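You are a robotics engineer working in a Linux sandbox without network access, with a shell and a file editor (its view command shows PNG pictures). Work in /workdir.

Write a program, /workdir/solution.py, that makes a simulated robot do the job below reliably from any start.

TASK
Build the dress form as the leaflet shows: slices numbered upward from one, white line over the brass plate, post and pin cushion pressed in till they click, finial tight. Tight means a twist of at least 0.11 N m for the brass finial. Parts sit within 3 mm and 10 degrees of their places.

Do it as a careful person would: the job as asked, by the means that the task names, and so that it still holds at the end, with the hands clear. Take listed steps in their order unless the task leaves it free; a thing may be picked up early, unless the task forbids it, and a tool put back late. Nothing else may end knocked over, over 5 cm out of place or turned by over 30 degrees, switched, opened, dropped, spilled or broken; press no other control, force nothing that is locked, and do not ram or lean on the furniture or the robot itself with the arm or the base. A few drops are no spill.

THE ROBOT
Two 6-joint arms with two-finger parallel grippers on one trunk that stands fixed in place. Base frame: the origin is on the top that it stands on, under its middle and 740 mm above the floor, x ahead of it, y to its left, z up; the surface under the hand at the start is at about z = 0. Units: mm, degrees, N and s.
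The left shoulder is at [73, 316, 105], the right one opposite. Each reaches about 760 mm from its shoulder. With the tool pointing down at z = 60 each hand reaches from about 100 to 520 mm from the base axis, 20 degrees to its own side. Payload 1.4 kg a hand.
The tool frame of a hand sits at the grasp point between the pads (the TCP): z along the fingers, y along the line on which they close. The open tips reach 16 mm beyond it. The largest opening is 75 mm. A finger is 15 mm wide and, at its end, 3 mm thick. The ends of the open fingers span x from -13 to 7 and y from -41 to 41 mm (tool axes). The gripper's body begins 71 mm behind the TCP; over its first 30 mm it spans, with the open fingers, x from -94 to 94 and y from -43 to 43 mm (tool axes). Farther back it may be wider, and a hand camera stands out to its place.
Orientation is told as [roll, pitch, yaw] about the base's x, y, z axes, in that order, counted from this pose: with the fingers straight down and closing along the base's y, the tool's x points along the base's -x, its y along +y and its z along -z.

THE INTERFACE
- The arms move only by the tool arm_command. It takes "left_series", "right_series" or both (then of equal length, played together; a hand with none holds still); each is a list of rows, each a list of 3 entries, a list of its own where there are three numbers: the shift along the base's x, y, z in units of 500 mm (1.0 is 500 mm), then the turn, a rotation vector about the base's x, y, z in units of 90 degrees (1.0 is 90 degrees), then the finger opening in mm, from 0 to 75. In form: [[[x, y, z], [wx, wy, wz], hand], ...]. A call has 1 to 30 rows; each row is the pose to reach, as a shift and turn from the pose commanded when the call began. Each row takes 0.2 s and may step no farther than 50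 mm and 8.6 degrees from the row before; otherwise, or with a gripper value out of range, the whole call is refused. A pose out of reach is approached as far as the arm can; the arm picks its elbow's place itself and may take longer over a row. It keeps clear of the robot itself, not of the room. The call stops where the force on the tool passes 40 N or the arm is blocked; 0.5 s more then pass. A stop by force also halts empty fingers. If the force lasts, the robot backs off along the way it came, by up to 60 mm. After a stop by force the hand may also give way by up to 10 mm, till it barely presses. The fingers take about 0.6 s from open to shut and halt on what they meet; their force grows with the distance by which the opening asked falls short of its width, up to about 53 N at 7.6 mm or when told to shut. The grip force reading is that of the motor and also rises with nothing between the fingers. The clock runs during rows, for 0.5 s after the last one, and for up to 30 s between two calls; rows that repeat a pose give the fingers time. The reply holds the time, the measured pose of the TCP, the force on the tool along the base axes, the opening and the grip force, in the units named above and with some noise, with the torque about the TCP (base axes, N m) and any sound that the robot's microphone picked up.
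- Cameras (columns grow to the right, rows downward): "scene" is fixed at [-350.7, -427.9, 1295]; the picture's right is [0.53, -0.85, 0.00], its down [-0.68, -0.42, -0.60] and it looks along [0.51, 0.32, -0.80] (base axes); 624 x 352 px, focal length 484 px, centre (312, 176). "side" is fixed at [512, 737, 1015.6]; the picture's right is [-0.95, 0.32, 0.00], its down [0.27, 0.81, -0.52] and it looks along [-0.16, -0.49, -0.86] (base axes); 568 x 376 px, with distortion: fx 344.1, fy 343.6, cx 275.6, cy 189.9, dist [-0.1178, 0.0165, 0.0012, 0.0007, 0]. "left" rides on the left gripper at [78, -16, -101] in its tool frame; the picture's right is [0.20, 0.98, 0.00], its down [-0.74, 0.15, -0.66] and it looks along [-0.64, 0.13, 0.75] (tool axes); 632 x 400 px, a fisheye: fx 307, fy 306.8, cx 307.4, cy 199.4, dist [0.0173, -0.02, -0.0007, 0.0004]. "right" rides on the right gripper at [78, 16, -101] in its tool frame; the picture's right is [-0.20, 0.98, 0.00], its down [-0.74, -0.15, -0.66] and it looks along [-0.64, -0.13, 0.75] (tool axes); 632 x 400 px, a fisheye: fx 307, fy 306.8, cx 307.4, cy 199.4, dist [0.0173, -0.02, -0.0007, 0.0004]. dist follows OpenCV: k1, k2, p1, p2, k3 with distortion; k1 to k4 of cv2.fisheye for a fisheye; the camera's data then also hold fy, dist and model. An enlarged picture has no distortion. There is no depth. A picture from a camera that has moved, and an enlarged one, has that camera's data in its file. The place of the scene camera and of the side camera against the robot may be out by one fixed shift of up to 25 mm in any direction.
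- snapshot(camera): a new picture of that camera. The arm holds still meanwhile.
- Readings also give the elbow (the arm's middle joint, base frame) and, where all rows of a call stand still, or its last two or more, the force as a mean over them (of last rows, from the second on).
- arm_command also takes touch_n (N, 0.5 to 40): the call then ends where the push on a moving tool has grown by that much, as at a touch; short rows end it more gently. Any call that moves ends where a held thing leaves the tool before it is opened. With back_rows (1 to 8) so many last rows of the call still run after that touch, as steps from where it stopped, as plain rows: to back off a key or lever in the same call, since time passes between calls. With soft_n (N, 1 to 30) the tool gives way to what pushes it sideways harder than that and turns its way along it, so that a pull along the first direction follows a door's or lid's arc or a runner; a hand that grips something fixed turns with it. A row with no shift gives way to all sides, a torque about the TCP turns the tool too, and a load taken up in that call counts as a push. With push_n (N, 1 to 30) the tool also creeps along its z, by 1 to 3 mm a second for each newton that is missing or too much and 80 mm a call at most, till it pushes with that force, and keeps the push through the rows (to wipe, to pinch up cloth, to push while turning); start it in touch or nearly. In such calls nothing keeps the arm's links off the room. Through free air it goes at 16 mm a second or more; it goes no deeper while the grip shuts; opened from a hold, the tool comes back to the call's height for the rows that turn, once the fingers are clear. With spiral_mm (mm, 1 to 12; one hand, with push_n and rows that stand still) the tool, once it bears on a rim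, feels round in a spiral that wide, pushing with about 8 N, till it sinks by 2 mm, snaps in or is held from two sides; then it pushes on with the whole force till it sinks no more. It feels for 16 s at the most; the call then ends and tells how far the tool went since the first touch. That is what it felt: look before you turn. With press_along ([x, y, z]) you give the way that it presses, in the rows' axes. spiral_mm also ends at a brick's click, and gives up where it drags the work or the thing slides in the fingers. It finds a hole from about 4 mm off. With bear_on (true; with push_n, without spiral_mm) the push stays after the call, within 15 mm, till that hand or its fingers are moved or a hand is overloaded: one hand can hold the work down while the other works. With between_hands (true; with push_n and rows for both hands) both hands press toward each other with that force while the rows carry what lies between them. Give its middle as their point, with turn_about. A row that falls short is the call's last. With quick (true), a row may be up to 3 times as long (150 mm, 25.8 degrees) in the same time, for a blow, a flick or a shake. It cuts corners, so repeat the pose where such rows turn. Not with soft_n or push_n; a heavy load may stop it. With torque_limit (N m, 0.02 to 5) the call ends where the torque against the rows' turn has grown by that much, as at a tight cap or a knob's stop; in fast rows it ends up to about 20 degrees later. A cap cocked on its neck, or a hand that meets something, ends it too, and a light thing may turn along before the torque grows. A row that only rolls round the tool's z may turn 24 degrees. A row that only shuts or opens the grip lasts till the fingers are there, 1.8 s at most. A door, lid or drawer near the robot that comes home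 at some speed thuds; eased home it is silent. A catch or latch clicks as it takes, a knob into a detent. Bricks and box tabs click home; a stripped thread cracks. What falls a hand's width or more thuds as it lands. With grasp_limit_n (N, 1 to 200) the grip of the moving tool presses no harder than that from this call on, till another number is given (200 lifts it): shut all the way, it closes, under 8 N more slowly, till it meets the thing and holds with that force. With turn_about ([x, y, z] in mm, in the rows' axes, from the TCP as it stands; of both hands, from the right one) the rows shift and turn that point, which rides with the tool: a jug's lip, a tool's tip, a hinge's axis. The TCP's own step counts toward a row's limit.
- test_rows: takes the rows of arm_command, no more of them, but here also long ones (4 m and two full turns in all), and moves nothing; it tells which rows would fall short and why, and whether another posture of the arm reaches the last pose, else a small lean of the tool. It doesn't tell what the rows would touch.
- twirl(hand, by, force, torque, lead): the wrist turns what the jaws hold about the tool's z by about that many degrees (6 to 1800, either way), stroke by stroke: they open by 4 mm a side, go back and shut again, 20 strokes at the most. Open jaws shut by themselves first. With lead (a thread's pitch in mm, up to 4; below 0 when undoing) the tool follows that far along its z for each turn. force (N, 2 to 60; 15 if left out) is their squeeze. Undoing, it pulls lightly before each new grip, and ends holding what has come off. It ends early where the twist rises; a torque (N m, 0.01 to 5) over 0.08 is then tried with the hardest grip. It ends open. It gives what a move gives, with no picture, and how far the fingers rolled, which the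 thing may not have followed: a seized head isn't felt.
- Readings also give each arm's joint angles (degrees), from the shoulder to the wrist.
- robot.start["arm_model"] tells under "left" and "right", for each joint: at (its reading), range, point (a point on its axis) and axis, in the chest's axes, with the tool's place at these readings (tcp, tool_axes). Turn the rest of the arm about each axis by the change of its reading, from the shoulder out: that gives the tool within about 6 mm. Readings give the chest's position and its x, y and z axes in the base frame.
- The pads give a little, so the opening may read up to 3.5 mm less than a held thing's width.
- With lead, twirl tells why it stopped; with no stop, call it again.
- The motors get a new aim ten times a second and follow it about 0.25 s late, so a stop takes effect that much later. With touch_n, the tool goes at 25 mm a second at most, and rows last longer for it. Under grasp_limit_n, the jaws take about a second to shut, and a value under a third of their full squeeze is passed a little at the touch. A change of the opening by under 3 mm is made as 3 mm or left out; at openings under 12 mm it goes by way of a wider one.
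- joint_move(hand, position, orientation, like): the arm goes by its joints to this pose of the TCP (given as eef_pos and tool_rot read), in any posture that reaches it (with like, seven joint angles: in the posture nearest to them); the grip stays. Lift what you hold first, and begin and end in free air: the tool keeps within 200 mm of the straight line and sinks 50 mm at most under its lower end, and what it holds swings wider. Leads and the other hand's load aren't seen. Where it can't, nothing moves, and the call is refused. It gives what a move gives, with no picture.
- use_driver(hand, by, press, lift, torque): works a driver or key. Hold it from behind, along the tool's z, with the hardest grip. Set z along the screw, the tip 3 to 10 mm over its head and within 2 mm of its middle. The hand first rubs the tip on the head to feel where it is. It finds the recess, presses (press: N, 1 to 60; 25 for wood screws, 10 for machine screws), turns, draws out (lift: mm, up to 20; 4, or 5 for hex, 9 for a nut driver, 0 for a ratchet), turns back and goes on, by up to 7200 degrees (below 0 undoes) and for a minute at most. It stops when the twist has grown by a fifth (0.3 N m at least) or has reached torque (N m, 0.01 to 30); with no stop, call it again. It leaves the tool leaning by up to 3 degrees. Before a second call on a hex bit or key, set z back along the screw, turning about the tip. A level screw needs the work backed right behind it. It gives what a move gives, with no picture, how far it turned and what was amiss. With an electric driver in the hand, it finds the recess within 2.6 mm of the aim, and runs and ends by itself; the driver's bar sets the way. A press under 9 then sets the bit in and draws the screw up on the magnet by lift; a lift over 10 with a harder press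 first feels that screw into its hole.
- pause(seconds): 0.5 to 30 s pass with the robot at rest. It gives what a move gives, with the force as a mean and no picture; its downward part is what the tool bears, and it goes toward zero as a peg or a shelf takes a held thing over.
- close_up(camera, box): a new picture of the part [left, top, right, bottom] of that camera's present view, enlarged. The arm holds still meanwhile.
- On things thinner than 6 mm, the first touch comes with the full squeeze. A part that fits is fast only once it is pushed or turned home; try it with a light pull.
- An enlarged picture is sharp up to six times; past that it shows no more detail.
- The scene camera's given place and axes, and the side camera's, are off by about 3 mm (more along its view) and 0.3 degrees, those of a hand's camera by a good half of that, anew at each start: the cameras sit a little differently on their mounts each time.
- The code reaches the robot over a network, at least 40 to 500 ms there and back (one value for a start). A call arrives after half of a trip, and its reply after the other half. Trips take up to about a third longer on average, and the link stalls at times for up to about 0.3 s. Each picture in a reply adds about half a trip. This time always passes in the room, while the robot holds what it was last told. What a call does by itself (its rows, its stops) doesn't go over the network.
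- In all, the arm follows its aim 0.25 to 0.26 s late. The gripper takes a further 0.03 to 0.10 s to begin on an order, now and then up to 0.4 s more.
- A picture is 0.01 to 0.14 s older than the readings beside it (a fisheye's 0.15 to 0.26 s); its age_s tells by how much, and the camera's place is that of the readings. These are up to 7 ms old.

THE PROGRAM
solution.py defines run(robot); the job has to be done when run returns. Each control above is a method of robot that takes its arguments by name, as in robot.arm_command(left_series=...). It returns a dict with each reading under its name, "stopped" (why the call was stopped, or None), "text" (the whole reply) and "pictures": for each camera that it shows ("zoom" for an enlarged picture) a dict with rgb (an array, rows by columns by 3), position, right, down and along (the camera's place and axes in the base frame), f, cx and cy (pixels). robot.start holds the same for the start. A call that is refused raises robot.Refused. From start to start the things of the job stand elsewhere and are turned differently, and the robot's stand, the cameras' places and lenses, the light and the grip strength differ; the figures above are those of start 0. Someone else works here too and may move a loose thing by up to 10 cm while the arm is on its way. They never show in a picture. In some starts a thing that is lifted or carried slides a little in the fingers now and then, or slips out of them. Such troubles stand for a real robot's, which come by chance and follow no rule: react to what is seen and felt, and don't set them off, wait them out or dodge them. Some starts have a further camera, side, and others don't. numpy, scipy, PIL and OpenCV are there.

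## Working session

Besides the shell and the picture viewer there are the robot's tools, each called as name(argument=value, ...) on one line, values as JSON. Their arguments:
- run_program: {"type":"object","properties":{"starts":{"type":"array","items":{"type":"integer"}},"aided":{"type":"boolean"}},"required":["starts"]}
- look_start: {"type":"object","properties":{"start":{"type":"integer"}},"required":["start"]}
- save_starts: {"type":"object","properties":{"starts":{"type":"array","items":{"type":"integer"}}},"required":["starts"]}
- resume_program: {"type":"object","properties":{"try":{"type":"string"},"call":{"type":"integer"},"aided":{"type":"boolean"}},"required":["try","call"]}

Start 0 reads:
t: 0.0
left_eef_pos: [197.6, 526.5, 118.8]
left_tool_rot: [0.8, 0.1, 0.2]
left_wrist_force: [0.1, -1.0, 0.0]
left_wrist_torque: [-0.04, 0.0, 0.0]
left_finger_gap: 75.0
left_gripper_force: 0.1
left_joint angles: [-50.9, 3.5, 0.0, 102.5, 73.5, 90.6, -50.7]
left_elbow: [82.9, 328.1, 369.0]
right_eef_pos: [396.9, -296.4, 121.0]
right_tool_rot: [0.3, 1.4, 0.0]
right_wrist_force: [-0.1, -0.2, -0.3]
right_wrist_torque: [-0.04, 0.01, 0.02]
right_finger_gap: 75.0
right_gripper_force: 0.1
right_joint angles: [0.4, 25.9, 0.0, 73.9, 81.7, 89.7, 0.4]
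right_elbow: [195.1, -298.9, 343.0]
chest position: [-0.1, -0.1, 105.0]
chest axes: [[1.0, 0.0, 0.0], [0.0, 1.0, 0.0], [0.0, 0.0, 1.0]]
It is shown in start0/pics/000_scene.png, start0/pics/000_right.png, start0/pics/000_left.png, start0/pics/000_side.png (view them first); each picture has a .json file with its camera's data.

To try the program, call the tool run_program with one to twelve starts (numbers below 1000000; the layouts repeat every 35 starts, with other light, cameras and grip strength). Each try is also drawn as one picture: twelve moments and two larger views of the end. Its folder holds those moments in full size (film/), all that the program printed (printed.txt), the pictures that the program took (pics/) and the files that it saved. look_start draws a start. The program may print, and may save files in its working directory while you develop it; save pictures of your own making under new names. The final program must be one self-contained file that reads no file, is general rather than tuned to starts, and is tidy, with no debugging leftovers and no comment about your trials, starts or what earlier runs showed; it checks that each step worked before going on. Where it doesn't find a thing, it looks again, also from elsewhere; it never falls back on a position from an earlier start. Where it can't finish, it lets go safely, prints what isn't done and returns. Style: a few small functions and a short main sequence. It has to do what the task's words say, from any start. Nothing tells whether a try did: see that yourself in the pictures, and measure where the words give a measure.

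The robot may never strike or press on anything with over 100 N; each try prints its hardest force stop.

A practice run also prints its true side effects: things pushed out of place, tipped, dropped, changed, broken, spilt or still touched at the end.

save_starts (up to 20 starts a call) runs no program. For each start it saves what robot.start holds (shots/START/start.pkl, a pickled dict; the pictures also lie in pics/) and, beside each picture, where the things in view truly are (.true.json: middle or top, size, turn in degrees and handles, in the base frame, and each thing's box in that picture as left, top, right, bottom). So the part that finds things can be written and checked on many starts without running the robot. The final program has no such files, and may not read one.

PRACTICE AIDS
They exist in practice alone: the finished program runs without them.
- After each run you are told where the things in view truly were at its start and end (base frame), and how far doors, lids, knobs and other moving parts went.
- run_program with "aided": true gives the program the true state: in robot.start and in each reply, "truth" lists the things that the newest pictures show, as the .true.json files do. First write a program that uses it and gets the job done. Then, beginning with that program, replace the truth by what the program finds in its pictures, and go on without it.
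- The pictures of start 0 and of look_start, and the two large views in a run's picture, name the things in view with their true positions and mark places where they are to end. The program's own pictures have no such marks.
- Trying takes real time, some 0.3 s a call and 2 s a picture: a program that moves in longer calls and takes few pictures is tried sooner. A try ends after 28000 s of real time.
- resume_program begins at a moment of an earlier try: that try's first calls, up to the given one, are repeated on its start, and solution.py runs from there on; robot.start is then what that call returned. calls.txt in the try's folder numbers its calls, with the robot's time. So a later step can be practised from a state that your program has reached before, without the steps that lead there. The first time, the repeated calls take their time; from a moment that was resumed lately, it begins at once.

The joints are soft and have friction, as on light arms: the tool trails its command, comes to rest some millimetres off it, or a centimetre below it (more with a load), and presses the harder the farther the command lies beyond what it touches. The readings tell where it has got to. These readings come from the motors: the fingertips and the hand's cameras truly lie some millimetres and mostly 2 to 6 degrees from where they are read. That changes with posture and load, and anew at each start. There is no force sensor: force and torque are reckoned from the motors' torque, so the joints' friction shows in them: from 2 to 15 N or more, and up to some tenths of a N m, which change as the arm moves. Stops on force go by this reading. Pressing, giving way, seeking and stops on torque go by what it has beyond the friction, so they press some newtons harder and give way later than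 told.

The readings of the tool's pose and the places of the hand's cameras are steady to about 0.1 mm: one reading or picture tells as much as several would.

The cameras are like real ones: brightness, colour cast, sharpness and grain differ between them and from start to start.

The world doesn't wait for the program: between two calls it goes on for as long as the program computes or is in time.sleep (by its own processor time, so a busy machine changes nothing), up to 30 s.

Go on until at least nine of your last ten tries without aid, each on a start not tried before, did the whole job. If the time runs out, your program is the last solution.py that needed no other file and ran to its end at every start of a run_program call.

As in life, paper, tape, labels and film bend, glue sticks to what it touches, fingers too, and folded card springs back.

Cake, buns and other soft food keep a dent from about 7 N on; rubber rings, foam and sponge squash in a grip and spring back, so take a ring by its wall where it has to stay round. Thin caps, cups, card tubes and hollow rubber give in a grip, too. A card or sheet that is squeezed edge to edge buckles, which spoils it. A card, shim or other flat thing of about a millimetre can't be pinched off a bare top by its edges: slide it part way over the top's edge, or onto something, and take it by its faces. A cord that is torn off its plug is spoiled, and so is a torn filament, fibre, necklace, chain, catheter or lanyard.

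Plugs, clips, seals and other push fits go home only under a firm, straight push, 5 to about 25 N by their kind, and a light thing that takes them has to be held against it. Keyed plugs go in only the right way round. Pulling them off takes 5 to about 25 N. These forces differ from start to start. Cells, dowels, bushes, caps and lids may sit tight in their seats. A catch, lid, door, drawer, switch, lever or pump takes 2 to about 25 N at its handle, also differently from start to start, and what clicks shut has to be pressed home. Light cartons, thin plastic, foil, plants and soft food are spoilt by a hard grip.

```bash
cd /workdir; ls -laR . | head -60; for f in start0/pics/*.json; do echo $f; cat $f; echo; done; nproc; python3 -c "import cv2, numpy, scipy; print(cv2.__version__, numpy.__version__, scipy.__version__)"
```

```text
.:
total 16
drwxr-xr-x  4 agent agent 4096 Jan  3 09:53 .
drwxr-xr-x 22 root  root  4096 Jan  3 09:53 ..
drwxr-xr-x  2 agent agent 4096 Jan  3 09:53 pics
drwxr-xr-x  3 agent agent 4096 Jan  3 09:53 start0

./pics:
total 8
drwxr-xr-x 2 agent agent 4096 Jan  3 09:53 .
drwxr-xr-x 4 agent agent 4096 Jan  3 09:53 ..

./start0:
total 12
drwxr-xr-x 3 agent agent 4096 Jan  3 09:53 .
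drwxr-xr-x 4 agent agent 4096 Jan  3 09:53 ..
drwxr-xr-x 2 agent agent 4096 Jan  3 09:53 pics

./start0/pics:
total 1364
drwxr-xr-x 2 agent agent   4096 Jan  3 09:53 .
drwxr-xr-x 3 agent agent   4096 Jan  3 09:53 ..
-rw-r--r-- 1 agent agent    269 Jan  1  1970 000_left.json
-rw-r--r-- 1 agent agent 300714 Jan  1  1970 000_left.png
-rw-r--r-- 1 agent agent    271 Jan  1  1970 000_right.json
-rw-r--r-- 1 agent agent 399362 Jan  1  1970 000_right.png
-rw-r--r-- 1 agent agent    198 Jan  1  1970 000_scene.json
-rw-r--r-- 1 agent agent 315755 Jan  1  1970 000_scene.png
-rw-r--r-- 1 agent agent    273 Jan  1  1970 000_side.json
-rw-r--r-- 1 agent agent 347336 Jan  1  1970 000_side.png
start0/pics/000_left.json
{"position": [120.6, 507.1, 219.5], "right": [-0.2065, 0.9784, 0.0154], "down": [0.7403, 0.146, 0.6563], "along": [0.6398, 0.1469, -0.7544], "f": 307.0, "cx": 307.4, "cy": 199.4, "fy": 306.8, "dist": [0.0173, -0.02, -0.0007, 0.0004], "model": "fisheye", "age_s": 0.188}
start0/pics/000_right.json
{"position": [321.7, -280.8, 224.4], "right": [0.2031, 0.9791, 0.0009], "down": [0.7554, -0.1572, 0.6361], "along": [0.623, -0.1285, -0.7716], "f": 307.0, "cx": 307.4, "cy": 199.4, "fy": 306.8, "dist": [0.0173, -0.02, -0.0007, 0.0004], "model": "fisheye", "age_s": 0.172}
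start0/pics/000_scene.json
{"position": [-350.7, -427.9, 1295.0], "right": [0.5293, -0.8484, 0.0], "down": [-0.6808, -0.4247, -0.5967], "along": [0.5063, 0.3158, -0.8025], "f": 483.6, "cx": 312.0, "cy": 176.0, "age_s": 0.066}
start0/pics/000_side.json
{"position": [512.0, 737.0, 1015.6], "right": [-0.9488, 0.3158, 0.0], "down": [0.2705, 0.8129, -0.5158], "along": [-0.1629, -0.4894, -0.8567], "f": 344.1, "cx": 275.6, "cy": 189.9, "fy": 343.6, "dist": [-0.1178, 0.0165, 0.0012, 0.0007, 0], "model": "radial", "age_s": 0.08}
2
4.12.0 2.3.5 1.16.1
```

View /workdir/start0/pics/000_scene.png

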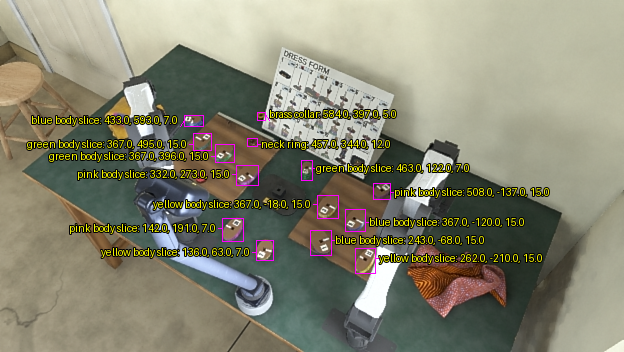

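View /workdir/start0/pics/000_side.png

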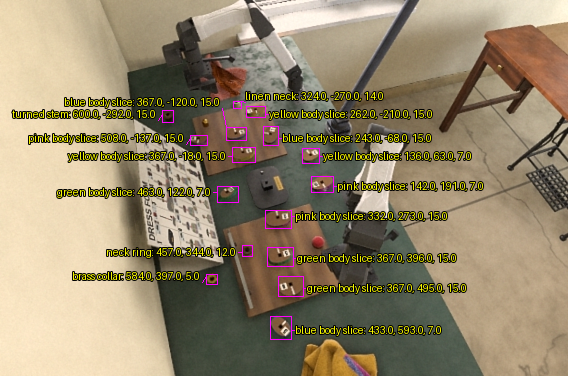

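View /workdir/start0/pics/000_left.png

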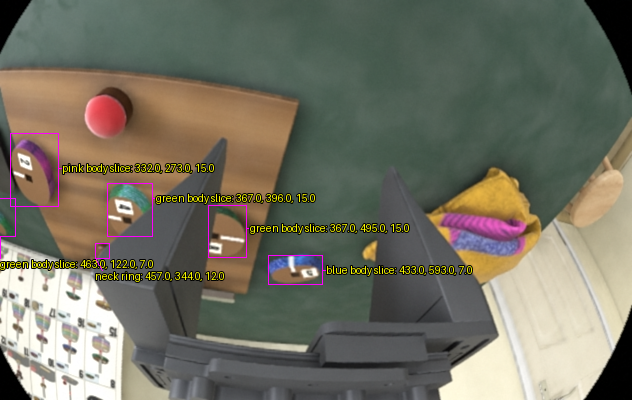

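View /workdir/start0/pics/000_right.png

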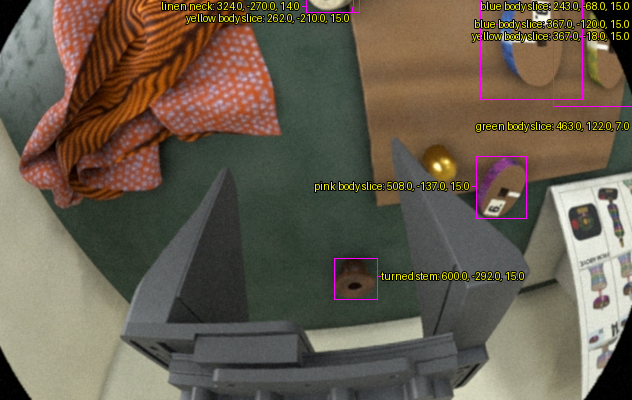

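save_starts(starts=[0,1,2,3,4,5,6,7,8,9,10,11,12,13,14,15,16,17,18,19])

```text
shots/0: start.pkl, pics/000_scene.true.json, pics/000_right.true.json, pics/000_left.true.json, pics/000_side.true.json
shots/1: start.pkl, pics/000_scene.true.json, pics/000_right.true.json, pics/000_left.true.json, pics/000_side.true.json
shots/2: start.pkl, pics/000_scene.true.json, pics/000_right.true.json, pics/000_left.true.json, pics/000_side.true.json
shots/3: start.pkl, pics/000_scene.true.json, pics/000_right.true.json, pics/000_left.true.json, pics/000_side.true.json
shots/4: start.pkl, pics/000_scene.true.json, pics/000_right.true.json, pics/000_left.true.json, pics/000_side.true.json
shots/5: start.pkl, pics/000_scene.true.json, pics/000_right.true.json, pics/000_left.true.json, pics/000_side.true.json
shots/6: start.pkl, pics/000_scene.true.json, pics/000_right.true.json, pics/000_left.true.json, pics/000_side.true.json
shots/7: start.pkl, pics/000_scene.true.json, pics/000_right.true.json, pics/000_left.true.json, pics/000_side.true.json
shots/8: start.pkl, pics/000_scene.true.json, pics/000_right.true.json, pics/000_left.true.json, pics/000_side.true.json
shots/9: start.pkl, pics/000_scene.true.json, pics/000_right.true.json, pics/000_left.true.json, pics/000_side.true.json
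shots/10: start.pkl, pics/000_scene.true.json, pics/000_right.true.json, pics/000_left.true.json, pics/000_side.true.json
shots/11: start.pkl, pics/000_scene.true.json, pics/000_right.true.json, pics/000_left.true.json, pics/000_side.true.json
shots/12: start.pkl, pics/000_scene.true.json, pics/000_right.true.json, pics/000_left.true.json, pics/000_side.true.json
shots/13: start.pkl, pics/000_scene.true.json, pics/000_right.true.json, pics/000_left.true.json, pics/000_side.true.json
shots/14: start.pkl, pics/000_scene.true.json, pics/000_right.true.json, pics/000_left.true.json, pics/000_side.true.json
shots/15: start.pkl, pics/000_scene.true.json, pics/000_right.true.json, pics/000_left.true.json, pics/000_side.true.json
shots/16: start.pkl, pics/000_scene.true.json, pics/000_right.true.json, pics/000_left.true.json, pics/000_side.true.json
shots/17: start.pkl, pics/000_scene.true.json, pics/000_right.true.json, pics/000_left.true.json, pics/000_side.true.json
shots/18: start.pkl, pics/000_scene.true.json, pics/000_right.true.json, pics/000_left.true.json, pics/000_side.true.json
shots/19: start.pkl, pics/000_scene.true.json, pics/000_right.true.json, pics/000_left.true.json, pics/000_side.true.json
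```

```bash
cd /workdir; ls; ls shots | head -30; ls -la shots/0 shots/0/pics; cat shots/0/pics/*scene.true.json
```

```text
pics
shots
start0
0
1
10
11
12
13
14
15
16
17
18
19
2
3
4
5
6
7
8
9
shots/0:
total 2768
drwxr-xr-x  3 agent agent    4096 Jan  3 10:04 .
drwxr-xr-x 22 agent agent    4096 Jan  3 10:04 ..
drwxr-xr-x  2 agent agent    4096 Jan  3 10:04 pics
-rw-r--r--  1 agent agent 2821777 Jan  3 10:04 start.pkl

shots/0/pics:
total 1388
drwxr-xr-x 2 agent agent   4096 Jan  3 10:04 .
drwxr-xr-x 3 agent agent   4096 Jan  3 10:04 ..
-rw-r--r-- 1 agent agent    269 Jan  1  1970 000_left.json
-rw-r--r-- 1 agent agent 307373 Jan  1  1970 000_left.png
-rw-r--r-- 1 agent agent   2433 Jan  1  1970 000_left.true.json
-rw-r--r-- 1 agent agent    271 Jan  1  1970 000_right.json
-rw-r--r-- 1 agent agent 415726 Jan  1  1970 000_right.png
-rw-r--r-- 1 agent agent   2494 Jan  1  1970 000_right.true.json
-rw-r--r-- 1 agent agent    198 Jan  1  1970 000_scene.json
-rw-r--r-- 1 agent agent 312256 Jan  1  1970 000_scene.png
-rw-r--r-- 1 agent agent   2669 Jan  1  1970 000_scene.true.json
-rw-r--r-- 1 agent agent    273 Jan  1  1970 000_side.json
-rw-r--r-- 1 agent agent 335226 Jan  1  1970 000_side.png
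-rw-r--r-- 1 agent agent   2727 Jan  1  1970 000_side.true.json
{"time_s": 0.0, "things": [{"name": "brass collar", "centre": [584.0, 397.0, 5.0], "size": [30.0, 29.0, 9.0], "yaw": -152.0, "tilt": 0, "foot_top_z": [0.0, 9.0], "box": [257, 112, 265, 120]}, {"name": "turned stem", "centre": [600.0, -292.0, 15.0], "size": [44.0, 42.0, 30.0], "yaw": 14.0, "tilt": 0, "foot_top_z": [0.0, 30.0]}, {"name": "blue body slice", "centre": [243.0, -68.0, 15.0], "size": [84.0, 54.0, 13.0], "yaw": 54.0, "tilt": 0, "foot_top_z": [8.0, 21.0], "box": [310, 230, 331, 255]}, {"name": "pink body slice", "centre": [332.0, 273.0, 15.0], "size": [84.0, 54.0, 13.0], "yaw": -9.0, "tilt": 0, "foot_top_z": [8.0, 21.0], "box": [236, 165, 258, 185]}, {"name": "yellow body slice", "centre": [367.0, -18.0, 15.0], "size": [84.0, 54.0, 13.0], "yaw": 0.0, "tilt": 0, "foot_top_z": [8.0, 21.0], "box": [317, 195, 338, 218]}, {"name": "green body slice", "centre": [367.0, 396.0, 15.0], "size": [79.0, 51.0, 13.0], "yaw": 0.0, "tilt": 0, "foot_top_z": [8.0, 21.0], "box": [215, 144, 234, 162]}, {"name": "blue body slice", "centre": [433.0, 593.0, 7.0], "size": [70.0, 45.0, 13.0], "yaw": -63.0, "tilt": 0, "foot_top_z": [0.0, 13.0], "box": [184, 115, 203, 126]}, {"name": "pink body slice", "centre": [508.0, -137.0, 15.0], "size": [61.0, 41.0, 13.0], "yaw": 161.0, "tilt": 0, "foot_top_z": [8.0, 21.0], "box": [373, 183, 390, 199]}, {"name": "yellow body slice", "centre": [136.0, 63.0, 7.0], "size": [66.0, 46.0, 13.0], "yaw": 14.0, "tilt": 0, "foot_top_z": [0.0, 13.0], "box": [256, 240, 273, 260]}, {"name": "green body slice", "centre": [367.0, 495.0, 15.0], "size": [72.0, 54.0, 13.0], "yaw": 180.0, "tilt": 0, "foot_top_z": [8.0, 21.0], "box": [193, 133, 211, 150]}, {"name": "blue body slice", "centre": [367.0, -120.0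, 15.0], "size": [76.0, 55.0, 13.0], "yaw": 0.0, "tilt": 0, "foot_top_z": [8.0, 21.0], "box": [345, 209, 365, 231]}, {"name": "pink body slice", "centre": [142.0, 191.0, 7.0], "size": [82.0, 53.0, 13.0], "yaw": -175.0, "tilt": 0, "foot_top_z": [0.0, 13.0], "box": [222, 218, 243, 241]}, {"name": "yellow body slice", "centre": [262.0, -210.0, 15.0], "size": [84.0, 46.0, 13.0], "yaw": 180.0, "tilt": 0, "foot_top_z": [8.0, 21.0], "box": [355, 248, 375, 273]}, {"name": "green body slice", "centre": [463.0, 122.0, 7.0], "size": [84.0, 37.0, 13.0], "yaw": 22.0, "tilt": 0, "foot_top_z": [0.0, 13.0], "box": [301, 160, 312, 180]}, {"name": "linen neck", "centre": [324.0, -270.0, 14.0], "size": [28.0, 27.0, 18.0], "yaw": 30.0, "tilt": 23, "foot_top_z": [-2.0, 29.0]}, {"name": "neck ring", "centre": [457.0, 344.0, 12.0], "size": [32.0, 30.0, 8.0], "yaw": -170.0, "tilt": 0, "foot_top_z": [8.0, 16.0], "box": [247, 138, 257, 146]}]}
```

```bash
cd /workdir; cat > solution.py <<'EOF'
import numpy as np
def run(robot):
    print({k:v for k,v in robot.start.items() if k!='pictures'})
    r=robot.close_up(camera="scene", box=[260,40,400,180])
    print(r['text'])
    robot.close_up(camera="scene", box=[265,45,335,115])
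    robot.close_up(camera="scene", box=[325,60,395,130])
    robot.close_up(camera="scene", box=[260,90,330,160])
    robot.close_up(camera="scene", box=[315,105,385,175])
    robot.close_up(camera="scene", box=[180,105,284,209])
    robot.close_up(camera="scene", box=[290,170,394,274])
    robot.close_up(camera="scene", box=[215,160,319,264])
    robot.close_up(camera="side", box=[130,150,230,280])
    robot.close_up(camera="side", box=[160,90,330,200])
    robot.close_up(camera="side", box=[200,200,340,340])
    robot.close_up(camera="side", box=[240,160,300,220])
EOF
python3 - <<'EOF'
import pickle, json
for s in range(3):
    d=pickle.load(open(f'/workdir/shots/{s}/start.pkl','rb'))
    print({k:v for k,v in d.items() if k!='pictures'})
    print(d['pictures'].keys())
    for t in json.load(open(f'/workdir/shots/{s}/pics/000_scene.true.json'))['things']: print(t)
EOF
```

```text
{'stopped': None, 'text': 't: 0.0\nleft_eef_pos: [197.6, 526.5, 118.8]\nleft_tool_rot: [0.8, 0.1, 0.2]\nleft_wrist_force: [0.1, -1.0, 0.0]\nleft_wrist_torque: [-0.04, 0.0, 0.0]\nleft_finger_gap: 75.0\nleft_gripper_force: 0.1\nleft_joint angles: [-50.9, 3.5, 0.0, 102.5, 73.5, 90.6, -50.7]\nleft_elbow: [82.9, 328.1, 369.0]\nright_eef_pos: [396.9, -296.4, 121.0]\nright_tool_rot: [0.3, 1.4, 0.0]\nright_wrist_force: [-0.1, -0.2, -0.3]\nright_wrist_torque: [-0.04, 0.01, 0.02]\nright_finger_gap: 75.0\nright_gripper_force: 0.1\nright_joint angles: [0.4, 25.9, 0.0, 73.9, 81.7, 89.7, 0.4]\nright_elbow: [195.1, -298.9, 343.0]\nchest position: [-0.1, -0.1, 105.0]\nchest axes: [[1.0, 0.0, 0.0], [0.0, 1.0, 0.0], [0.0, 0.0, 1.0]]', 't': 0.0, 'left_eef_pos': [197.6, 526.5, 118.8], 'left_tool_rot': [0.8, 0.1, 0.2], 'left_wrist_force': [0.1, -1.0, 0.0], 'left_wrist_torque': [-0.04, 0.0, 0.0], 'left_finger_gap':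 75.0, 'left_gripper_force': 0.1, 'left_joint angles': [-50.9, 3.5, 0.0, 102.5, 73.5, 90.6, -50.7], 'left_elbow': [82.9, 328.1, 369.0], 'right_eef_pos': [396.9, -296.4, 121.0], 'right_tool_rot': [0.3, 1.4, 0.0], 'right_wrist_force': [-0.1, -0.2, -0.3], 'right_wrist_torque': [-0.04, 0.01, 0.02], 'right_finger_gap': 75.0, 'right_gripper_force': 0.1, 'right_joint angles': [0.4, 25.9, 0.0, 73.9, 81.7, 89.7, 0.4], 'right_elbow': [195.1, -298.9, 343.0], 'chest position': [-0.1, -0.1, 105.0], 'chest axes': [[1.0, 0.0, 0.0], [0.0, 1.0, 0.0], [0.0, 0.0, 1.0]], 'arm_model': {'left': {'at': [-50.93, 3.46, 0.0, 102.5, 73.5, 90.62, -50.69], 'range': [[-148.0, 173.0], [-88.0, 118.0], [0.0, 0.0], [2.0, 175.0], [-88.0, 88.0], [2.0, 178.0], [-118.0, 118.0]], 'point': [[60.0, 300.0, -40.9], [72.6, 315.5, 0.0], [72.6, 315.5, 0.0], [82.7, 327.9, 263.6], [241.5, 523.5, 253.9], [266.8, 554.8, 180.3], [241.9, 524.6, 144.6]], 'axis': [[0.0, 0.0, -1.0], [-0.7763, 0.6303, 0.0], [0.0, 0.0, 0.0], [-0.7763, 0.6303, 0.0], [-0.7763, 0.6303, 0.0], [0.6303, 0.7763, 0.0094], [0.0024, -0.0141, 0.9999]], 'slides': [False, False, False, False, False, False, False], 'tcp': [197.5, 526.3, 13.7], 'tool_axes': [[-1.0, -0.0041, 0.0024], [-0.0041, 0.9999, 0.0141], [-0.0024, 0.0141, -0.9999]]}, 'right': {'at': [0.37, 25.88, 0.0, 73.88, 81.66, 89.69, 0.36], 'range': [[-148.0, 173.0], [-88.0, 118.0], [0.0, 0.0], [2.0, 175.0], [-88.0, 88.0], [2.0, 178.0], [-118.0, 118.0]], 'point': [[60.0, -300.0, -40.9], [80.0, -299.8, 0.0], [80.0, -299.8, 0.0], [195.2, -299.1, 237.6], [446.8, -297.5, 255.2], [484.5, -297.2, 180.2], [444.1, -297.3, 145.9]], 'axis': [[0.0, 0.0, 1.0], [-0.0065, 1.0, 0.0], [0.0, 0.0, 0.0], [-0.0065, 1.0, 0.0], [-0.0065, 1.0, 0.0], [-0.9997, -0.0065, 0.0248], [-0.0248, 0.0053, -0.9997]], 'slides': [False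, False, False, False, False, False, False], 'tcp': [396.9, -296.6, 16.0], 'tool_axes': [[-0.9997, -0.0002, 0.0248], [0.0, 1.0, 0.0053], [-0.0248, 0.0053, -0.9997]]}}}
dict_keys(['scene', 'right', 'left', 'side'])
{'name': 'brass collar', 'centre': [584.0, 397.0, 5.0], 'size': [30.0, 29.0, 9.0], 'yaw': -152.0, 'tilt': 0, 'foot_top_z': [0.0, 9.0], 'box': [257, 112, 265, 120]}
{'name': 'turned stem', 'centre': [600.0, -292.0, 15.0], 'size': [44.0, 42.0, 30.0], 'yaw': 14.0, 'tilt': 0, 'foot_top_z': [0.0, 30.0]}
{'name': 'blue body slice', 'centre': [243.0, -68.0, 15.0], 'size': [84.0, 54.0, 13.0], 'yaw': 54.0, 'tilt': 0, 'foot_top_z': [8.0, 21.0], 'box': [310, 230, 331, 255]}
{'name': 'pink body slice', 'centre': [332.0, 273.0, 15.0], 'size': [84.0, 54.0, 13.0], 'yaw': -9.0, 'tilt': 0, 'foot_top_z': [8.0, 21.0], 'box': [236, 165, 258, 185]}
{'name': 'yellow body slice', 'centre': [367.0, -18.0, 15.0], 'size': [84.0, 54.0, 13.0], 'yaw': 0.0, 'tilt': 0, 'foot_top_z': [8.0, 21.0], 'box': [317, 195, 338, 218]}
{'name': 'green body slice', 'centre': [367.0, 396.0, 15.0], 'size': [79.0, 51.0, 13.0], 'yaw': 0.0, 'tilt': 0, 'foot_top_z': [8.0, 21.0], 'box': [215, 144, 234, 162]}
{'name': 'blue body slice', 'centre': [433.0, 593.0, 7.0], 'size': [70.0, 45.0, 13.0], 'yaw': -63.0, 'tilt': 0, 'foot_top_z': [0.0, 13.0], 'box': [184, 115, 203, 126]}
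{'name': 'pink body slice', 'centre': [508.0, -137.0, 15.0], 'size': [61.0, 41.0, 13.0], 'yaw': 161.0, 'tilt': 0, 'foot_top_z': [8.0, 21.0], 'box': [373, 183, 390, 199]}
{'name': 'yellow body slice', 'centre': [136.0, 63.0, 7.0], 'size': [66.0, 46.0, 13.0], 'yaw': 14.0, 'tilt': 0, 'foot_top_z': [0.0, 13.0], 'box': [256, 240, 273, 260]}
{'name': 'green body slice', 'centre': [367.0, 495.0, 15.0], 'size': [72.0, 54.0, 13.0], 'yaw': 180.0, 'tilt': 0, 'foot_top_z': [8.0, 21.0], 'box': [193, 133, 211, 150]}
{'name': 'blue body slice', 'centre': [367.0, -120.0, 15.0], 'size': [76.0, 55.0, 13.0], 'yaw': 0.0, 'tilt': 0, 'foot_top_z': [8.0, 21.0], 'box': [345, 209, 365, 231]}
{'name': 'pink body slice', 'centre': [142.0, 191.0, 7.0], 'size': [82.0, 53.0, 13.0], 'yaw': -175.0, 'tilt': 0, 'foot_top_z': [0.0, 13.0], 'box': [222, 218, 243, 241]}
{'name': 'yellow body slice', 'centre': [262.0, -210.0, 15.0], 'size': [84.0, 46.0, 13.0], 'yaw': 180.0, 'tilt': 0, 'foot_top_z': [8.0, 21.0], 'box': [355, 248, 375, 273]}
{'name': 'green body slice', 'centre': [463.0, 122.0, 7.0], 'size': [84.0, 37.0, 13.0], 'yaw': 22.0, 'tilt': 0, 'foot_top_z': [0.0, 13.0], 'box': [301, 160, 312, 180]}
{'name': 'linen neck', 'centre': [324.0, -270.0, 14.0], 'size': [28.0, 27.0, 18.0], 'yaw': 30.0, 'tilt': 23, 'foot_top_z': [-2.0, 29.0]}
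{'name': 'neck ring', 'centre': [457.0, 344.0, 12.0], 'size': [32.0, 30.0, 8.0], 'yaw': -170.0, 'tilt': 0, 'foot_top_z': [8.0, 16.0], 'box': [247, 138, 257, 146]}
{'stopped': None, 'text': 't: 0.0\nleft_eef_pos: [397.3, 296.7, 123.6]\nleft_tool_rot: [-0.2, 0.7, 0.1]\nleft_wrist_force: [0.0, 1.0, 0.6]\nleft_wrist_torque: [-0.02, -0.02, 0.0]\nleft_finger_gap: 74.9\nleft_gripper_force: 0.1\nleft_joint angles: [0.4, 25.4, 0.0, 73.9, 81.4, 89.8, 0.5]\nleft_elbow: [192.9, 298.8, 344.0]\nright_eef_pos: [397.2, -296.4, 127.9]\nright_tool_rot: [0.2, 1.1, -0.1]\nright_wrist_force: [0.1, -0.2, 0.2]\nright_wrist_torque: [0.0, 0.0, 0.0]\nright_finger_gap: 74.9\nright_gripper_force: 0.0\nright_joint angles: [0.4, 25.7, 0.0, 72.4, 82.9, 89.8, 0.5]\nright_elbow: [195.0, -299.0, 342.9]\nchest position: [-0.1, -0.1, 104.9]\nchest axes: [[1.0, 0.0, 0.0], [0.0, 1.0, 0.0], [0.0, 0.0, 1.0]]', 't': 0.0, 'left_eef_pos': [397.3, 296.7, 123.6], 'left_tool_rot': [-0.2, 0.7, 0.1], 'left_wrist_force': [0.0, 1.0, 0.6], 'left_wrist_torque': [-0.02, -0.02, 0.0], 'left_finger_gap': 74.9, 'left_gripper_force': 0.1, 'left_joint angles': [0.4, 25.4, 0.0, 73.9, 81.4, 89.8, 0.5], 'left_elbow': [192.9, 298.8, 344.0], 'right_eef_pos': [397.2, -296.4, 127.9], 'right_tool_rot': [0.2, 1.1, -0.1], 'right_wrist_force': [0.1, -0.2, 0.2], 'right_wrist_torque': [0.0, 0.0, 0.0], 'right_finger_gap': 74.9, 'right_gripper_force': 0.0, 'right_joint angles': [0.4, 25.7, 0.0, 72.4, 82.9, 89.8, 0.5], 'right_elbow': [195.0, -299.0, 342.9], 'chest position': [-0.1, -0.1, 104.9], 'chest axes': [[1.0, 0.0, 0.0], [0.0, 1.0, 0.0], [0.0, 0.0, 1.0]], 'arm_model': {'left': {'at': [0.4, 25.35, 0.0, 73.94, 81.44, 89.81, 0.45], 'range': [[-148.0, 173.0], [-88.0, 118.0], [0.0, 0.0], [2.0, 175.0], [-88.0, 88.0], [2.0, 178.0], [-118.0, 118.0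]], 'point': [[60.0, 300.0, -40.9], [80.0, 299.8, 0.0], [80.0, 299.8, 0.0], [193.0, 299.0, 238.6], [444.5, 297.3, 258.3], [483.1, 297.1, 183.8], [443.1, 297.2, 149.0]], 'axis': [[0.0, 0.0, -1.0], [0.007, 1.0, 0.0], [0.0, 0.0, 0.0], [0.007, 1.0, 0.0], [0.007, 1.0, 0.0], [0.9999, -0.007, -0.0128], [0.0128, 0.0033, 0.9999]], 'slides': [False, False, False, False, False, False, False], 'tcp': [397.4, 296.7, 18.5], 'tool_axes': [[-0.9999, -0.0009, 0.0128], [-0.0009, 1.0, -0.0033], [-0.0128, -0.0033, -0.9999]]}, 'right': {'at': [0.42, 25.75, 0.0, 72.44, 82.87, 89.77, 0.52], 'range': [[-148.0, 173.0], [-88.0, 118.0], [0.0, 0.0], [2.0, 175.0], [-88.0, 88.0], [2.0, 178.0], [-118.0, 118.0]], 'point': [[60.0, -300.0, -40.9], [80.0, -299.8, 0.0], [80.0, -299.8, 0.0], [194.7, -299.0, 237.8], [445.7, -297.2, 262.3], [483.9, -296.9, 187.6], [443.7, -297.1, 153.0]], 'axis': [[0.0, 0.0, 1.0], [-0.0073, 1.0, 0.0], [0.0, 0.0, 0.0], [-0.0073, 1.0, 0.0], [-0.0073, 1.0, 0.0], [-0.9998, -0.0073, 0.0185], [-0.0185, 0.0039, -0.9998]], 'slides': [False, False, False, False, False, False, False], 'tcp': [397.3, -296.5, 22.9], 'tool_axes': [[-0.9998, 0.0018, 0.0185], [0.0019, 1.0, 0.0038], [-0.0185, 0.0039, -0.9998]]}}}
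dict_keys(['scene', 'right', 'left', 'side'])
{'name': 'brass collar', 'centre': [476.0, 345.0, 10.0], 'size': [30.0, 29.0, 9.0], 'yaw': 70.0, 'tilt': 27, 'foot_top_z': [-2.0, 23.0], 'box': [318, 117, 330, 129]}
{'name': 'turned stem', 'centre': [533.0, -15.0, 15.0], 'size': [44.0, 42.0, 30.0], 'yaw': -40.0, 'tilt': 0, 'foot_top_z': [0.0, 30.0], 'box': [441, 176, 461, 196]}
{'name': 'blue body slice', 'centre': [233.0, 2.0, 15.0], 'size': [84.0, 54.0, 13.0], 'yaw': -175.0, 'tilt': 0, 'foot_top_z': [8.0, 21.0], 'box': [335, 241, 370, 275]}
{'name': 'pink body slice', 'centre': [223.0, 385.0, 15.0], 'size': [84.0, 54.0, 13.0], 'yaw': -120.0, 'tilt': 0, 'foot_top_z': [8.0, 21.0], 'box': [224, 147, 247, 176]}
{'name': 'yellow body slice', 'centre': [415.0, 95.0, 15.0], 'size': [84.0, 54.0, 13.0], 'yaw': -46.0, 'tilt': 0, 'foot_top_z': [8.0, 21.0], 'box': [361, 177, 397, 198]}
{'name': 'green body slice', 'centre': [367.0, 496.0, 15.0], 'size': [79.0, 51.0, 13.0], 'yaw': 0.0, 'tilt': 0, 'foot_top_z': [8.0, 21.0], 'box': [242, 103, 269, 123]}
{'name': 'blue body slice', 'centre': [262.0, 590.0, 15.0], 'size': [70.0, 45.0, 13.0], 'yaw': 0.0, 'tilt': 0, 'foot_top_z': [8.0, 21.0], 'box': [190, 105, 203, 122]}
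{'name': 'pink body slice', 'centre': [398.0, -126.0, 15.0], 'size': [61.0, 41.0, 13.0], 'yaw': -19.0, 'tilt': 0, 'foot_top_z': [8.0, 21.0], 'box': [439, 240, 469, 263]}
{'name': 'yellow body slice', 'centre': [213.0, 116.0, 15.0], 'size': [66.0, 46.0, 13.0], 'yaw': -103.0, 'tilt': 0, 'foot_top_z': [8.0, 21.0], 'box': [295, 216, 320, 243]}
{'name': 'green body slice', 'centre': [367.0, 595.0, 15.0], 'size': [72.0, 54.0, 13.0], 'yaw': -180.0, 'tilt': 0, 'foot_top_z': [8.0, 21.0]}
{'name': 'blue body slice', 'centre': [367.0, -20.0, 15.0], 'size': [76.0, 55.0, 13.0], 'yaw': 0.0, 'tilt': 0, 'foot_top_z': [8.0, 21.0], 'box': [388, 214, 419, 243]}
{'name': 'pink body slice', 'centre': [166.0, 271.0, 7.0], 'size': [82.0, 53.0, 13.0], 'yaw': -81.0, 'tilt': 0, 'foot_top_z': [0.0, 13.0], 'box': [231, 189, 262, 216]}
{'name': 'yellow body slice', 'centre': [262.0, -110.0, 15.0], 'size': [84.0, 46.0, 13.0], 'yaw': -180.0, 'tilt': 0, 'foot_top_z': [8.0, 21.0], 'box': [387, 270, 421, 304]}
{'name': 'green body slice', 'centre': [454.0, 208.0, 7.0], 'size': [84.0, 37.0, 13.0], 'yaw': 89.0, 'tilt': 0, 'foot_top_z': [0.0, 13.0], 'box': [342, 147, 369, 168]}
{'name': 'linen neck', 'centre': [345.0, -198.0, 9.0], 'size': [28.0, 27.0, 18.0], 'yaw': 24.0, 'tilt': 0, 'foot_top_z': [0.0, 18.0], 'box': [459, 284, 476, 301]}
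{'name': 'neck ring', 'centre': [389.0, 682.0, 4.0], 'size': [32.0, 30.0, 8.0], 'yaw': -134.0, 'tilt': 0, 'foot_top_z': [0.0, 8.0]}
{'stopped': None, 'text': 't: 0.0\nleft_eef_pos: [396.0, 296.6, 117.0]\nleft_tool_rot: [-0.2, 1.0, 0.0]\nleft_wrist_force: [0.7, -0.2, 0.0]\nleft_wrist_torque: [-0.02, 0.0, 0.01]\nleft_finger_gap: 75.0\nleft_gripper_force: 0.1\nleft_joint angles: [0.4, 25.2, 0.0, 75.8, 80.0, 89.8, 0.4]\nleft_elbow: [191.9, 299.0, 344.1]\nright_eef_pos: [396.4, -296.4, 121.6]\nright_tool_rot: [0.3, 1.5, 0.0]\nright_wrist_force: [0.5, -0.6, 0.4]\nright_wrist_torque: [0.02, -0.01, 0.03]\nright_finger_gap: 75.0\nright_gripper_force: 0.1\nright_joint angles: [0.4, 25.8, 0.0, 73.9, 81.8, 89.7, 0.4]\nright_elbow: [195.0, -299.1, 343.1]\nchest position: [0.0, -0.0, 105.0]\nchest axes: [[1.0, 0.0, 0.0], [0.0, 1.0, 0.0], [0.0, 0.0, 1.0]]', 't': 0.0, 'left_eef_pos': [396.0, 296.6, 117.0], 'left_tool_rot': [-0.2, 1.0, 0.0], 'left_wrist_force': [0.7, -0.2, 0.0], 'left_wrist_torque': [-0.02, 0.0, 0.01], 'left_finger_gap': 75.0, 'left_gripper_force': 0.1, 'left_joint angles': [0.4, 25.2, 0.0, 75.8, 80.0, 89.8, 0.4], 'left_elbow': [191.9, 299.0, 344.1], 'right_eef_pos': [396.4, -296.4, 121.6], 'right_tool_rot': [0.3, 1.5, 0.0], 'right_wrist_force': [0.5, -0.6, 0.4], 'right_wrist_torque': [0.02, -0.01, 0.03], 'right_finger_gap': 75.0, 'right_gripper_force': 0.1, 'right_joint angles': [0.4, 25.8, 0.0, 73.9, 81.8, 89.7, 0.4], 'right_elbow': [195.0, -299.1, 343.1], 'chest position': [0.0, -0.0, 105.0], 'chest axes': [[1.0, 0.0, 0.0], [0.0, 1.0, 0.0], [0.0, 0.0, 1.0]], 'arm_model': {'left': {'at': [0.41, 25.16, 0.0, 75.77, 80.03, 89.8, 0.42], 'range': [[-148.0, 173.0], [-88.0, 118.0], [0.0, 0.0], [2.0, 175.0], [-88.0, 88.0], [2.0, 178.0], [-118.0, 118.0]], 'point': [[60.0, 300.0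, -40.9], [80.0, 299.8, 0.0], [80.0, 299.8, 0.0], [192.2, 299.0, 239.0], [444.1, 297.2, 251.5], [482.4, 297.0, 176.8], [442.3, 297.2, 142.2]], 'axis': [[0.0, 0.0, -1.0], [0.0071, 1.0, 0.0], [0.0, 0.0, 0.0], [0.0071, 1.0, 0.0], [0.0071, 1.0, 0.0], [0.9998, -0.0071, -0.0167], [0.0167, 0.0033, 0.9999]], 'slides': [False, False, False, False, False, False, False], 'tcp': [396.1, 296.7, 11.9], 'tool_axes': [[-0.9999, -0.0002, 0.0167], [-0.0003, 1.0, -0.0033], [-0.0167, -0.0033, -0.9999]]}, 'right': {'at': [0.44, 25.83, 0.0, 73.88, 81.81, 89.68, 0.45], 'range': [[-148.0, 173.0], [-88.0, 118.0], [0.0, 0.0], [2.0, 175.0], [-88.0, 88.0], [2.0, 178.0], [-118.0, 118.0]], 'point': [[60.0, -300.0, -40.9], [80.0, -299.8, 0.0], [80.0, -299.8, 0.0], [195.0, -298.9, 237.7], [446.6, -297.0, 255.5], [484.1, -296.8, 180.5], [443.7, -296.9, 146.3]], 'axis': [[0.0, 0.0, 1.0], [-0.0076, 1.0, 0.0], [0.0, 0.0, 0.0], [-0.0076, 1.0, 0.0], [-0.0076, 1.0, 0.0], [-0.9996, -0.0076, 0.0264], [-0.0264, 0.0054, -0.9996]], 'slides': [False, False, False, False, False, False, False], 'tcp': [396.3, -296.2, 16.5], 'tool_axes': [[-0.9997, 0.0002, 0.0264], [0.0004, 1.0, 0.0054], [-0.0264, 0.0054, -0.9996]]}}}
dict_keys(['scene', 'right', 'left', 'side'])
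{'name': 'brass collar', 'centre': [428.0, 210.0, 5.0], 'size': [30.0, 29.0, 9.0], 'yaw': -32.0, 'tilt': 0, 'foot_top_z': [0.0, 9.0], 'box': [235, 181, 248, 192]}
{'name': 'turned stem', 'centre': [282.0, 7.0, 23.0], 'size': [44.0, 42.0, 30.0], 'yaw': 167.0, 'tilt': 0, 'foot_top_z': [8.0, 38.0], 'box': [331, 154, 349, 171]}
{'name': 'blue body slice', 'centre': [572.0, -140.0, 7.0], 'size': [84.0, 54.0, 13.0], 'yaw': 120.0, 'tilt': 0, 'foot_top_z': [0.0, 13.0]}
{'name': 'pink body slice', 'centre': [190.0, 295.0, 11.0], 'size': [84.0, 54.0, 13.0], 'yaw': -115.0, 'tilt': 9, 'foot_top_z': [-2.0, 24.0], 'box': [275, 235, 315, 263]}
{'name': 'yellow body slice', 'centre': [127.0, 104.0, 7.0], 'size': [84.0, 54.0, 13.0], 'yaw': 26.0, 'tilt': 0, 'foot_top_z': [0.0, 13.0], 'box': [353, 204, 390, 225]}
{'name': 'green body slice', 'centre': [367.0, 396.0, 15.0], 'size': [79.0, 51.0, 13.0], 'yaw': 0.0, 'tilt': 0, 'foot_top_z': [8.0, 21.0], 'box': [183, 225, 216, 251]}
{'name': 'blue body slice', 'centre': [262.0, 489.0, 15.0], 'size': [70.0, 45.0, 13.0], 'yaw': 0.0, 'tilt': 0, 'foot_top_z': [8.0, 21.0], 'box': [182, 277, 214, 306]}
{'name': 'pink body slice', 'centre': [407.0, -265.0, 13.0], 'size': [61.0, 41.0, 13.0], 'yaw': -157.0, 'tilt': 17, 'foot_top_z': [-2.0, 29.0], 'box': [348, 106, 368, 116]}
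{'name': 'yellow body slice', 'centre': [187.0, -21.0, 11.0], 'size': [66.0, 46.0, 13.0], 'yaw': 26.0, 'tilt': 8, 'foot_top_z': [-1.0, 23.0], 'box': [365, 167, 391, 185]}
{'name': 'green body slice', 'centre': [367.0, 495.0, 15.0], 'size': [72.0, 54.0, 13.0], 'yaw': -180.0, 'tilt': 0, 'foot_top_z': [8.0, 21.0], 'box': [142, 251, 177, 278]}
{'name': 'blue body slice', 'centre': [367.0, -120.0, 15.0], 'size': [76.0, 55.0, 13.0], 'yaw': 0.0, 'tilt': 0, 'foot_top_z': [8.0, 21.0], 'box': [327, 127, 353, 143]}
{'name': 'pink body slice', 'centre': [192.0, 398.0, 12.0], 'size': [82.0, 53.0, 13.0], 'yaw': 176.0, 'tilt': 8, 'foot_top_z': [-1.0, 24.0], 'box': [242, 261, 279, 296]}
{'name': 'yellow body slice', 'centre': [262.0, -210.0, 15.0], 'size': [84.0, 46.0, 13.0], 'yaw': 180.0, 'tilt': 0, 'foot_top_z': [8.0, 21.0], 'box': [376, 126, 404, 142]}
{'name': 'green body slice', 'centre': [450.0, 82.0, 7.0], 'size': [84.0, 37.0, 13.0], 'yaw': 162.0, 'tilt': 0, 'foot_top_z': [0.0, 13.0], 'box': [260, 152, 281, 170]}
{'name': 'linen neck', 'centre': [203.0, -124.0, 14.0], 'size': [28.0, 27.0, 18.0], 'yaw': -123.0, 'tilt': 25, 'foot_top_z': [-2.0, 30.0], 'box': [387, 148, 399, 161]}
{'name': 'neck ring', 'centre': [359.0, 263.0, 12.0], 'size': [32.0, 30.0, 8.0], 'yaw': -92.0, 'tilt': 0, 'foot_top_z': [8.0, 16.0], 'box': [239, 201, 254, 212]}
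```

run_program(starts=[0], aided=true)

```text
start 0: the program ran to its end; ended at 1 s after 12 calls; force stops 0; side effects: none; picture: runs/002_start0/film.png
truly, at the start (base frame, mm): brass collar middle [584.0, 397.0, 5.0], turned -152.0 degrees; turned stem middle [600.0, -292.0, 15.0], turned 14.0 degrees; blue body slice middle [243.0, -68.0, 15.0], turned 54.0 degrees; pink body slice middle [332.0, 273.0, 15.0], turned -9.0 degrees; yellow body slice middle [367.0, -18.0, 15.0], turned 0.0 degrees; green body slice middle [367.0, 396.0, 15.0], turned 0.0 degrees; blue body slice middle [433.0, 593.0, 7.0], turned -63.0 degrees; pink body slice middle [508.0, -137.0, 15.0], turned 161.0 degrees; yellow body slice middle [136.0, 63.0, 7.0], turned 14.0 degrees; green body slice middle [367.0, 495.0, 15.0], turned 180.0 degrees; blue body slice middle [367.0, -120.0, 15.0], turned 0.0 degrees; pink body slice middle [142.0, 191.0, 7.0], turned -175.0 degrees; yellow body slice middle [262.0, -210.0, 15.0], turned 180.0 degrees; green body slice middle [463.0, 122.0, 7.0], turned 22.0 degrees; linen neck middle [324.0, -270.0, 14.0], turned 30.0 degrees; neck ring middle [457.0, 344.0, 12.0], turned -170.0 degrees
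truly, at the end (base frame, mm): brass collar middle [584.0, 397.0, 5.0], turned -152.0 degrees; turned stem middle [600.0, -292.0, 15.0], turned 14.0 degrees; blue body slice middle [243.0, -68.0, 15.0], turned 54.0 degrees; pink body slice middle [332.0, 273.0, 15.0], turned -9.0 degrees; yellow body slice middle [367.0, -18.0, 15.0], turned 0.0 degrees; green body slice middle [367.0, 396.0, 15.0], turned 0.0 degrees; blue body slice middle [433.0, 593.0, 7.0], turned -63.0 degrees; pink body slice middle [508.0, -137.0, 15.0], turned 161.0 degrees; yellow body slice middle [136.0, 63.0, 7.0], turned 14.0 degrees; green body slice middle [367.0, 495.0, 15.0], turned 180.0 degrees; blue body slice middle [367.0, -120.0, 15.0], turned 0.0 degrees; pink body slice middle [142.0, 191.0, 7.0], turned -175.0 degrees; yellow body slice middle [262.0, -210.0, 15.0], turned 180.0 degrees; green body slice middle [463.0, 122.0, 7.0], turned 22.0 degrees; linen neck middle [324.0, -270.0, 14.0], turned 30.0 degrees; neck ring middle [457.0, 344.0, 12.0], turned -170.0 degrees
, 13.0], 'yaw': 14.0, 'tilt': 0, 'foot_top_z': [0.0, 13.0]}, {'name': 'green body slice', 'centre': [367.0, 495.0, 15.0], 'size': [72.0, 54.0, 13.0], 'yaw': 180.0, 'tilt': 0, 'foot_top_z': [8.0, 21.0]}, {'name': 'blue body slice', 'centre': [367.0, -120.0, 15.0], 'size': [76.0, 55.0, 13.0], 'yaw': 0.0, 'tilt': 0, 'foot_top_z': [8.0, 21.0]}, {'name': 'pink body slice', 'centre': [142.0, 191.0, 7.0], 'size': [82.0, 53.0, 13.0], 'yaw': -175.0, 'tilt': 0, 'foot_top_z': [0.0, 13.0]}, {'name': 'yellow body slice', 'centre': [262.0, -210.0, 15.0], 'size': [84.0, 46.0, 13.0], 'yaw': 180.0, 'tilt': 0, 'foot_top_z': [8.0, 21.0]}, {'name': 'green body slice', 'centre': [463.0, 122.0, 7.0], 'size': [84.0, 37.0, 13.0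], 'yaw': 22.0, 'tilt': 0, 'foot_top_z': [0.0, 13.0]}, {'name': 'linen neck', 'centre': [324.0, -270.0, 14.0], 'size': [28.0, 27.0, 18.0], 'yaw': 30.0, 'tilt': 23, 'foot_top_z': [-2.0, 29.0]}, {'name': 'neck ring', 'centre': [457.0, 344.0, 12.0], 'size': [32.0, 30.0, 8.0], 'yaw': -170.0, 'tilt': 0, 'foot_top_z': [8.0, 16.0]}], 'arm_model': {'left': {'at': [-50.93, 3.46, 0.0, 102.5, 73.5, 90.62, -50.69], 'range': [[-148.0, 173.0], [-88.0, 118.0], [0.0, 0.0], [2.0, 175.0], [-88.0, 88.0], [2.0, 178.0], [-118.0, 118.0]], 'point': [[60.0, 300.0, -40.9], [72.6, 315.5, 0.0], [72.6, 315.5, 0.0], [82.7, 327.9, 263.6], [241.5, 523.5, 253.9], [266.8, 554.8, 180.3], [241.9, 524.6, 144.6]], 'axis': [[0.0, 0.0, -1.0], [-0.7763, 0.6303, 0.0], [0.0, 0.0, 0.0], [-0.7763, 0.6303, 0.0], [-0.7763, 0.6303, 0.0], [0.6303, 0.7763, 0.0094], [0.0024, -0.0141, 0.9999]], 'slides': [False, False, False, False, False, False, False], 'tcp': [197.5, 526.3, 13.7], 'tool_axes': [[-1.0, -0.0041, 0.0024], [-0.0041, 0.9999, 0.0141], [-0.0024, 0.0141, -0.9999]]}, 'right': {'at': [0.37, 25.88, 0.0, 73.88, 81.66, 89.69, 0.36], 'range': [[-148.0, 173.0], [-88.0, 118.0], [0.0, 0.0], [2.0, 175.0], [-88.0, 88.0], [2.0, 178.0], [-118.0, 118.0]], 'point': [[60.0, -300.0, -40.9], [80.0, -299.8, 0.0], [80.0, -299.8, 0.0], [195.2, -299.1, 237.6], [446.8, -297.5, 255.2], [484.5, -297.2, 180.2], [444.1, -297.3, 145.9]], 'axis': [[0.0, 0.0, 1.0], [-0.0065, 1.0, 0.0], [0.0, 0.0, 0.0], [-0.0065, 1.0, 0.0], [-0.0065, 1.0, 0.0], [-0.9997, -0.0065, 0.0248], [-0.0248, 0.0053, -0.9997]], 'slides': [False, False, False, False, False, False, False], 'tcp': [396.9, -296.6, 16.0], 'tool_axes': [[-0.9997, -0.0002, 0.0248], [0.0, 1.0, 0.0053], [-0.0248, 0.0053, -0.9997]]}}}
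2.51 times; it has an f, cx and cy of its own
```

```bash
cd /workdir; ls runs/002_start0 runs/002_start0/pics runs/002_start0/film; cat runs/002_start0/calls.txt; cat runs/002_start0/pics/001*.json; python3 -c "
from PIL import Image;import glob
for f in sorted(glob.glob('runs/002_start0/pics/*.png')): print(f,Image.open(f).size)"
```

```text
runs/002_start0:
calls.txt
film
film.png
pics
printed.txt
solution.py

runs/002_start0/film:
00_0s.png
01_0s.png
02_0s.png
03_0s.png
04_0s.png
05_0s.png
06_1s.png
07_1s.png
08_1s.png
09_1s.png
10_1s.png
11_1s.png

runs/002_start0/pics:
000_left.json
000_left.png
000_right.json
000_right.png
000_scene.json
000_scene.png
000_side.json
000_side.png
001_zoom.json
001_zoom.png
002_zoom.json
002_zoom.png
003_zoom.json
003_zoom.png
004_zoom.json
004_zoom.png
005_zoom.json
005_zoom.png
006_zoom.json
006_zoom.png
007_zoom.json
007_zoom.png
008_zoom.json
008_zoom.png
009_zoom.json
009_zoom.png
010_zoom.json
010_zoom.png
011_zoom.json
011_zoom.png
012_zoom.json
012_zoom.png
1 0.1 s close_up
2 0.2 s close_up
3 0.2 s close_up
4 0.3 s close_up
5 0.4 s close_up
6 0.5 s close_up
7 0.6 s close_up
8 0.7 s close_up
9 0.8 s close_up
10 0.8 s close_up
11 0.9 s close_up
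12 1.0 s close_up
{"position": [-350.7, -427.9, 1295.0], "right": [0.5293, -0.8484, 0.0], "down": [-0.6808, -0.4247, -0.5967], "along": [0.5063, 0.3158, -0.8025], "f": 1215.8, "cx": 266.7, "cy": 341.9, "age_s": 0.069}runs/002_start0/pics/000_left.png (632, 400)
runs/002_start0/pics/000_right.png (632, 400)
runs/002_start0/pics/000_scene.png (624, 352)
runs/002_start0/pics/000_side.png (568, 376)
runs/002_start0/pics/001_zoom.png (624, 352)
runs/002_start0/pics/002_zoom.png (624, 352)
runs/002_start0/pics/003_zoom.png (624, 352)
runs/002_start0/pics/004_zoom.png (624, 352)
runs/002_start0/pics/005_zoom.png (624, 352)
runs/002_start0/pics/006_zoom.png (624, 352)
runs/002_start0/pics/007_zoom.png (624, 352)
runs/002_start0/pics/008_zoom.png (624, 352)
runs/002_start0/pics/009_zoom.png (568, 377)
runs/002_start0/pics/010_zoom.png (568, 377)
runs/002_start0/pics/011_zoom.png (568, 377)
runs/002_start0/pics/012_zoom.png (568, 377)
```

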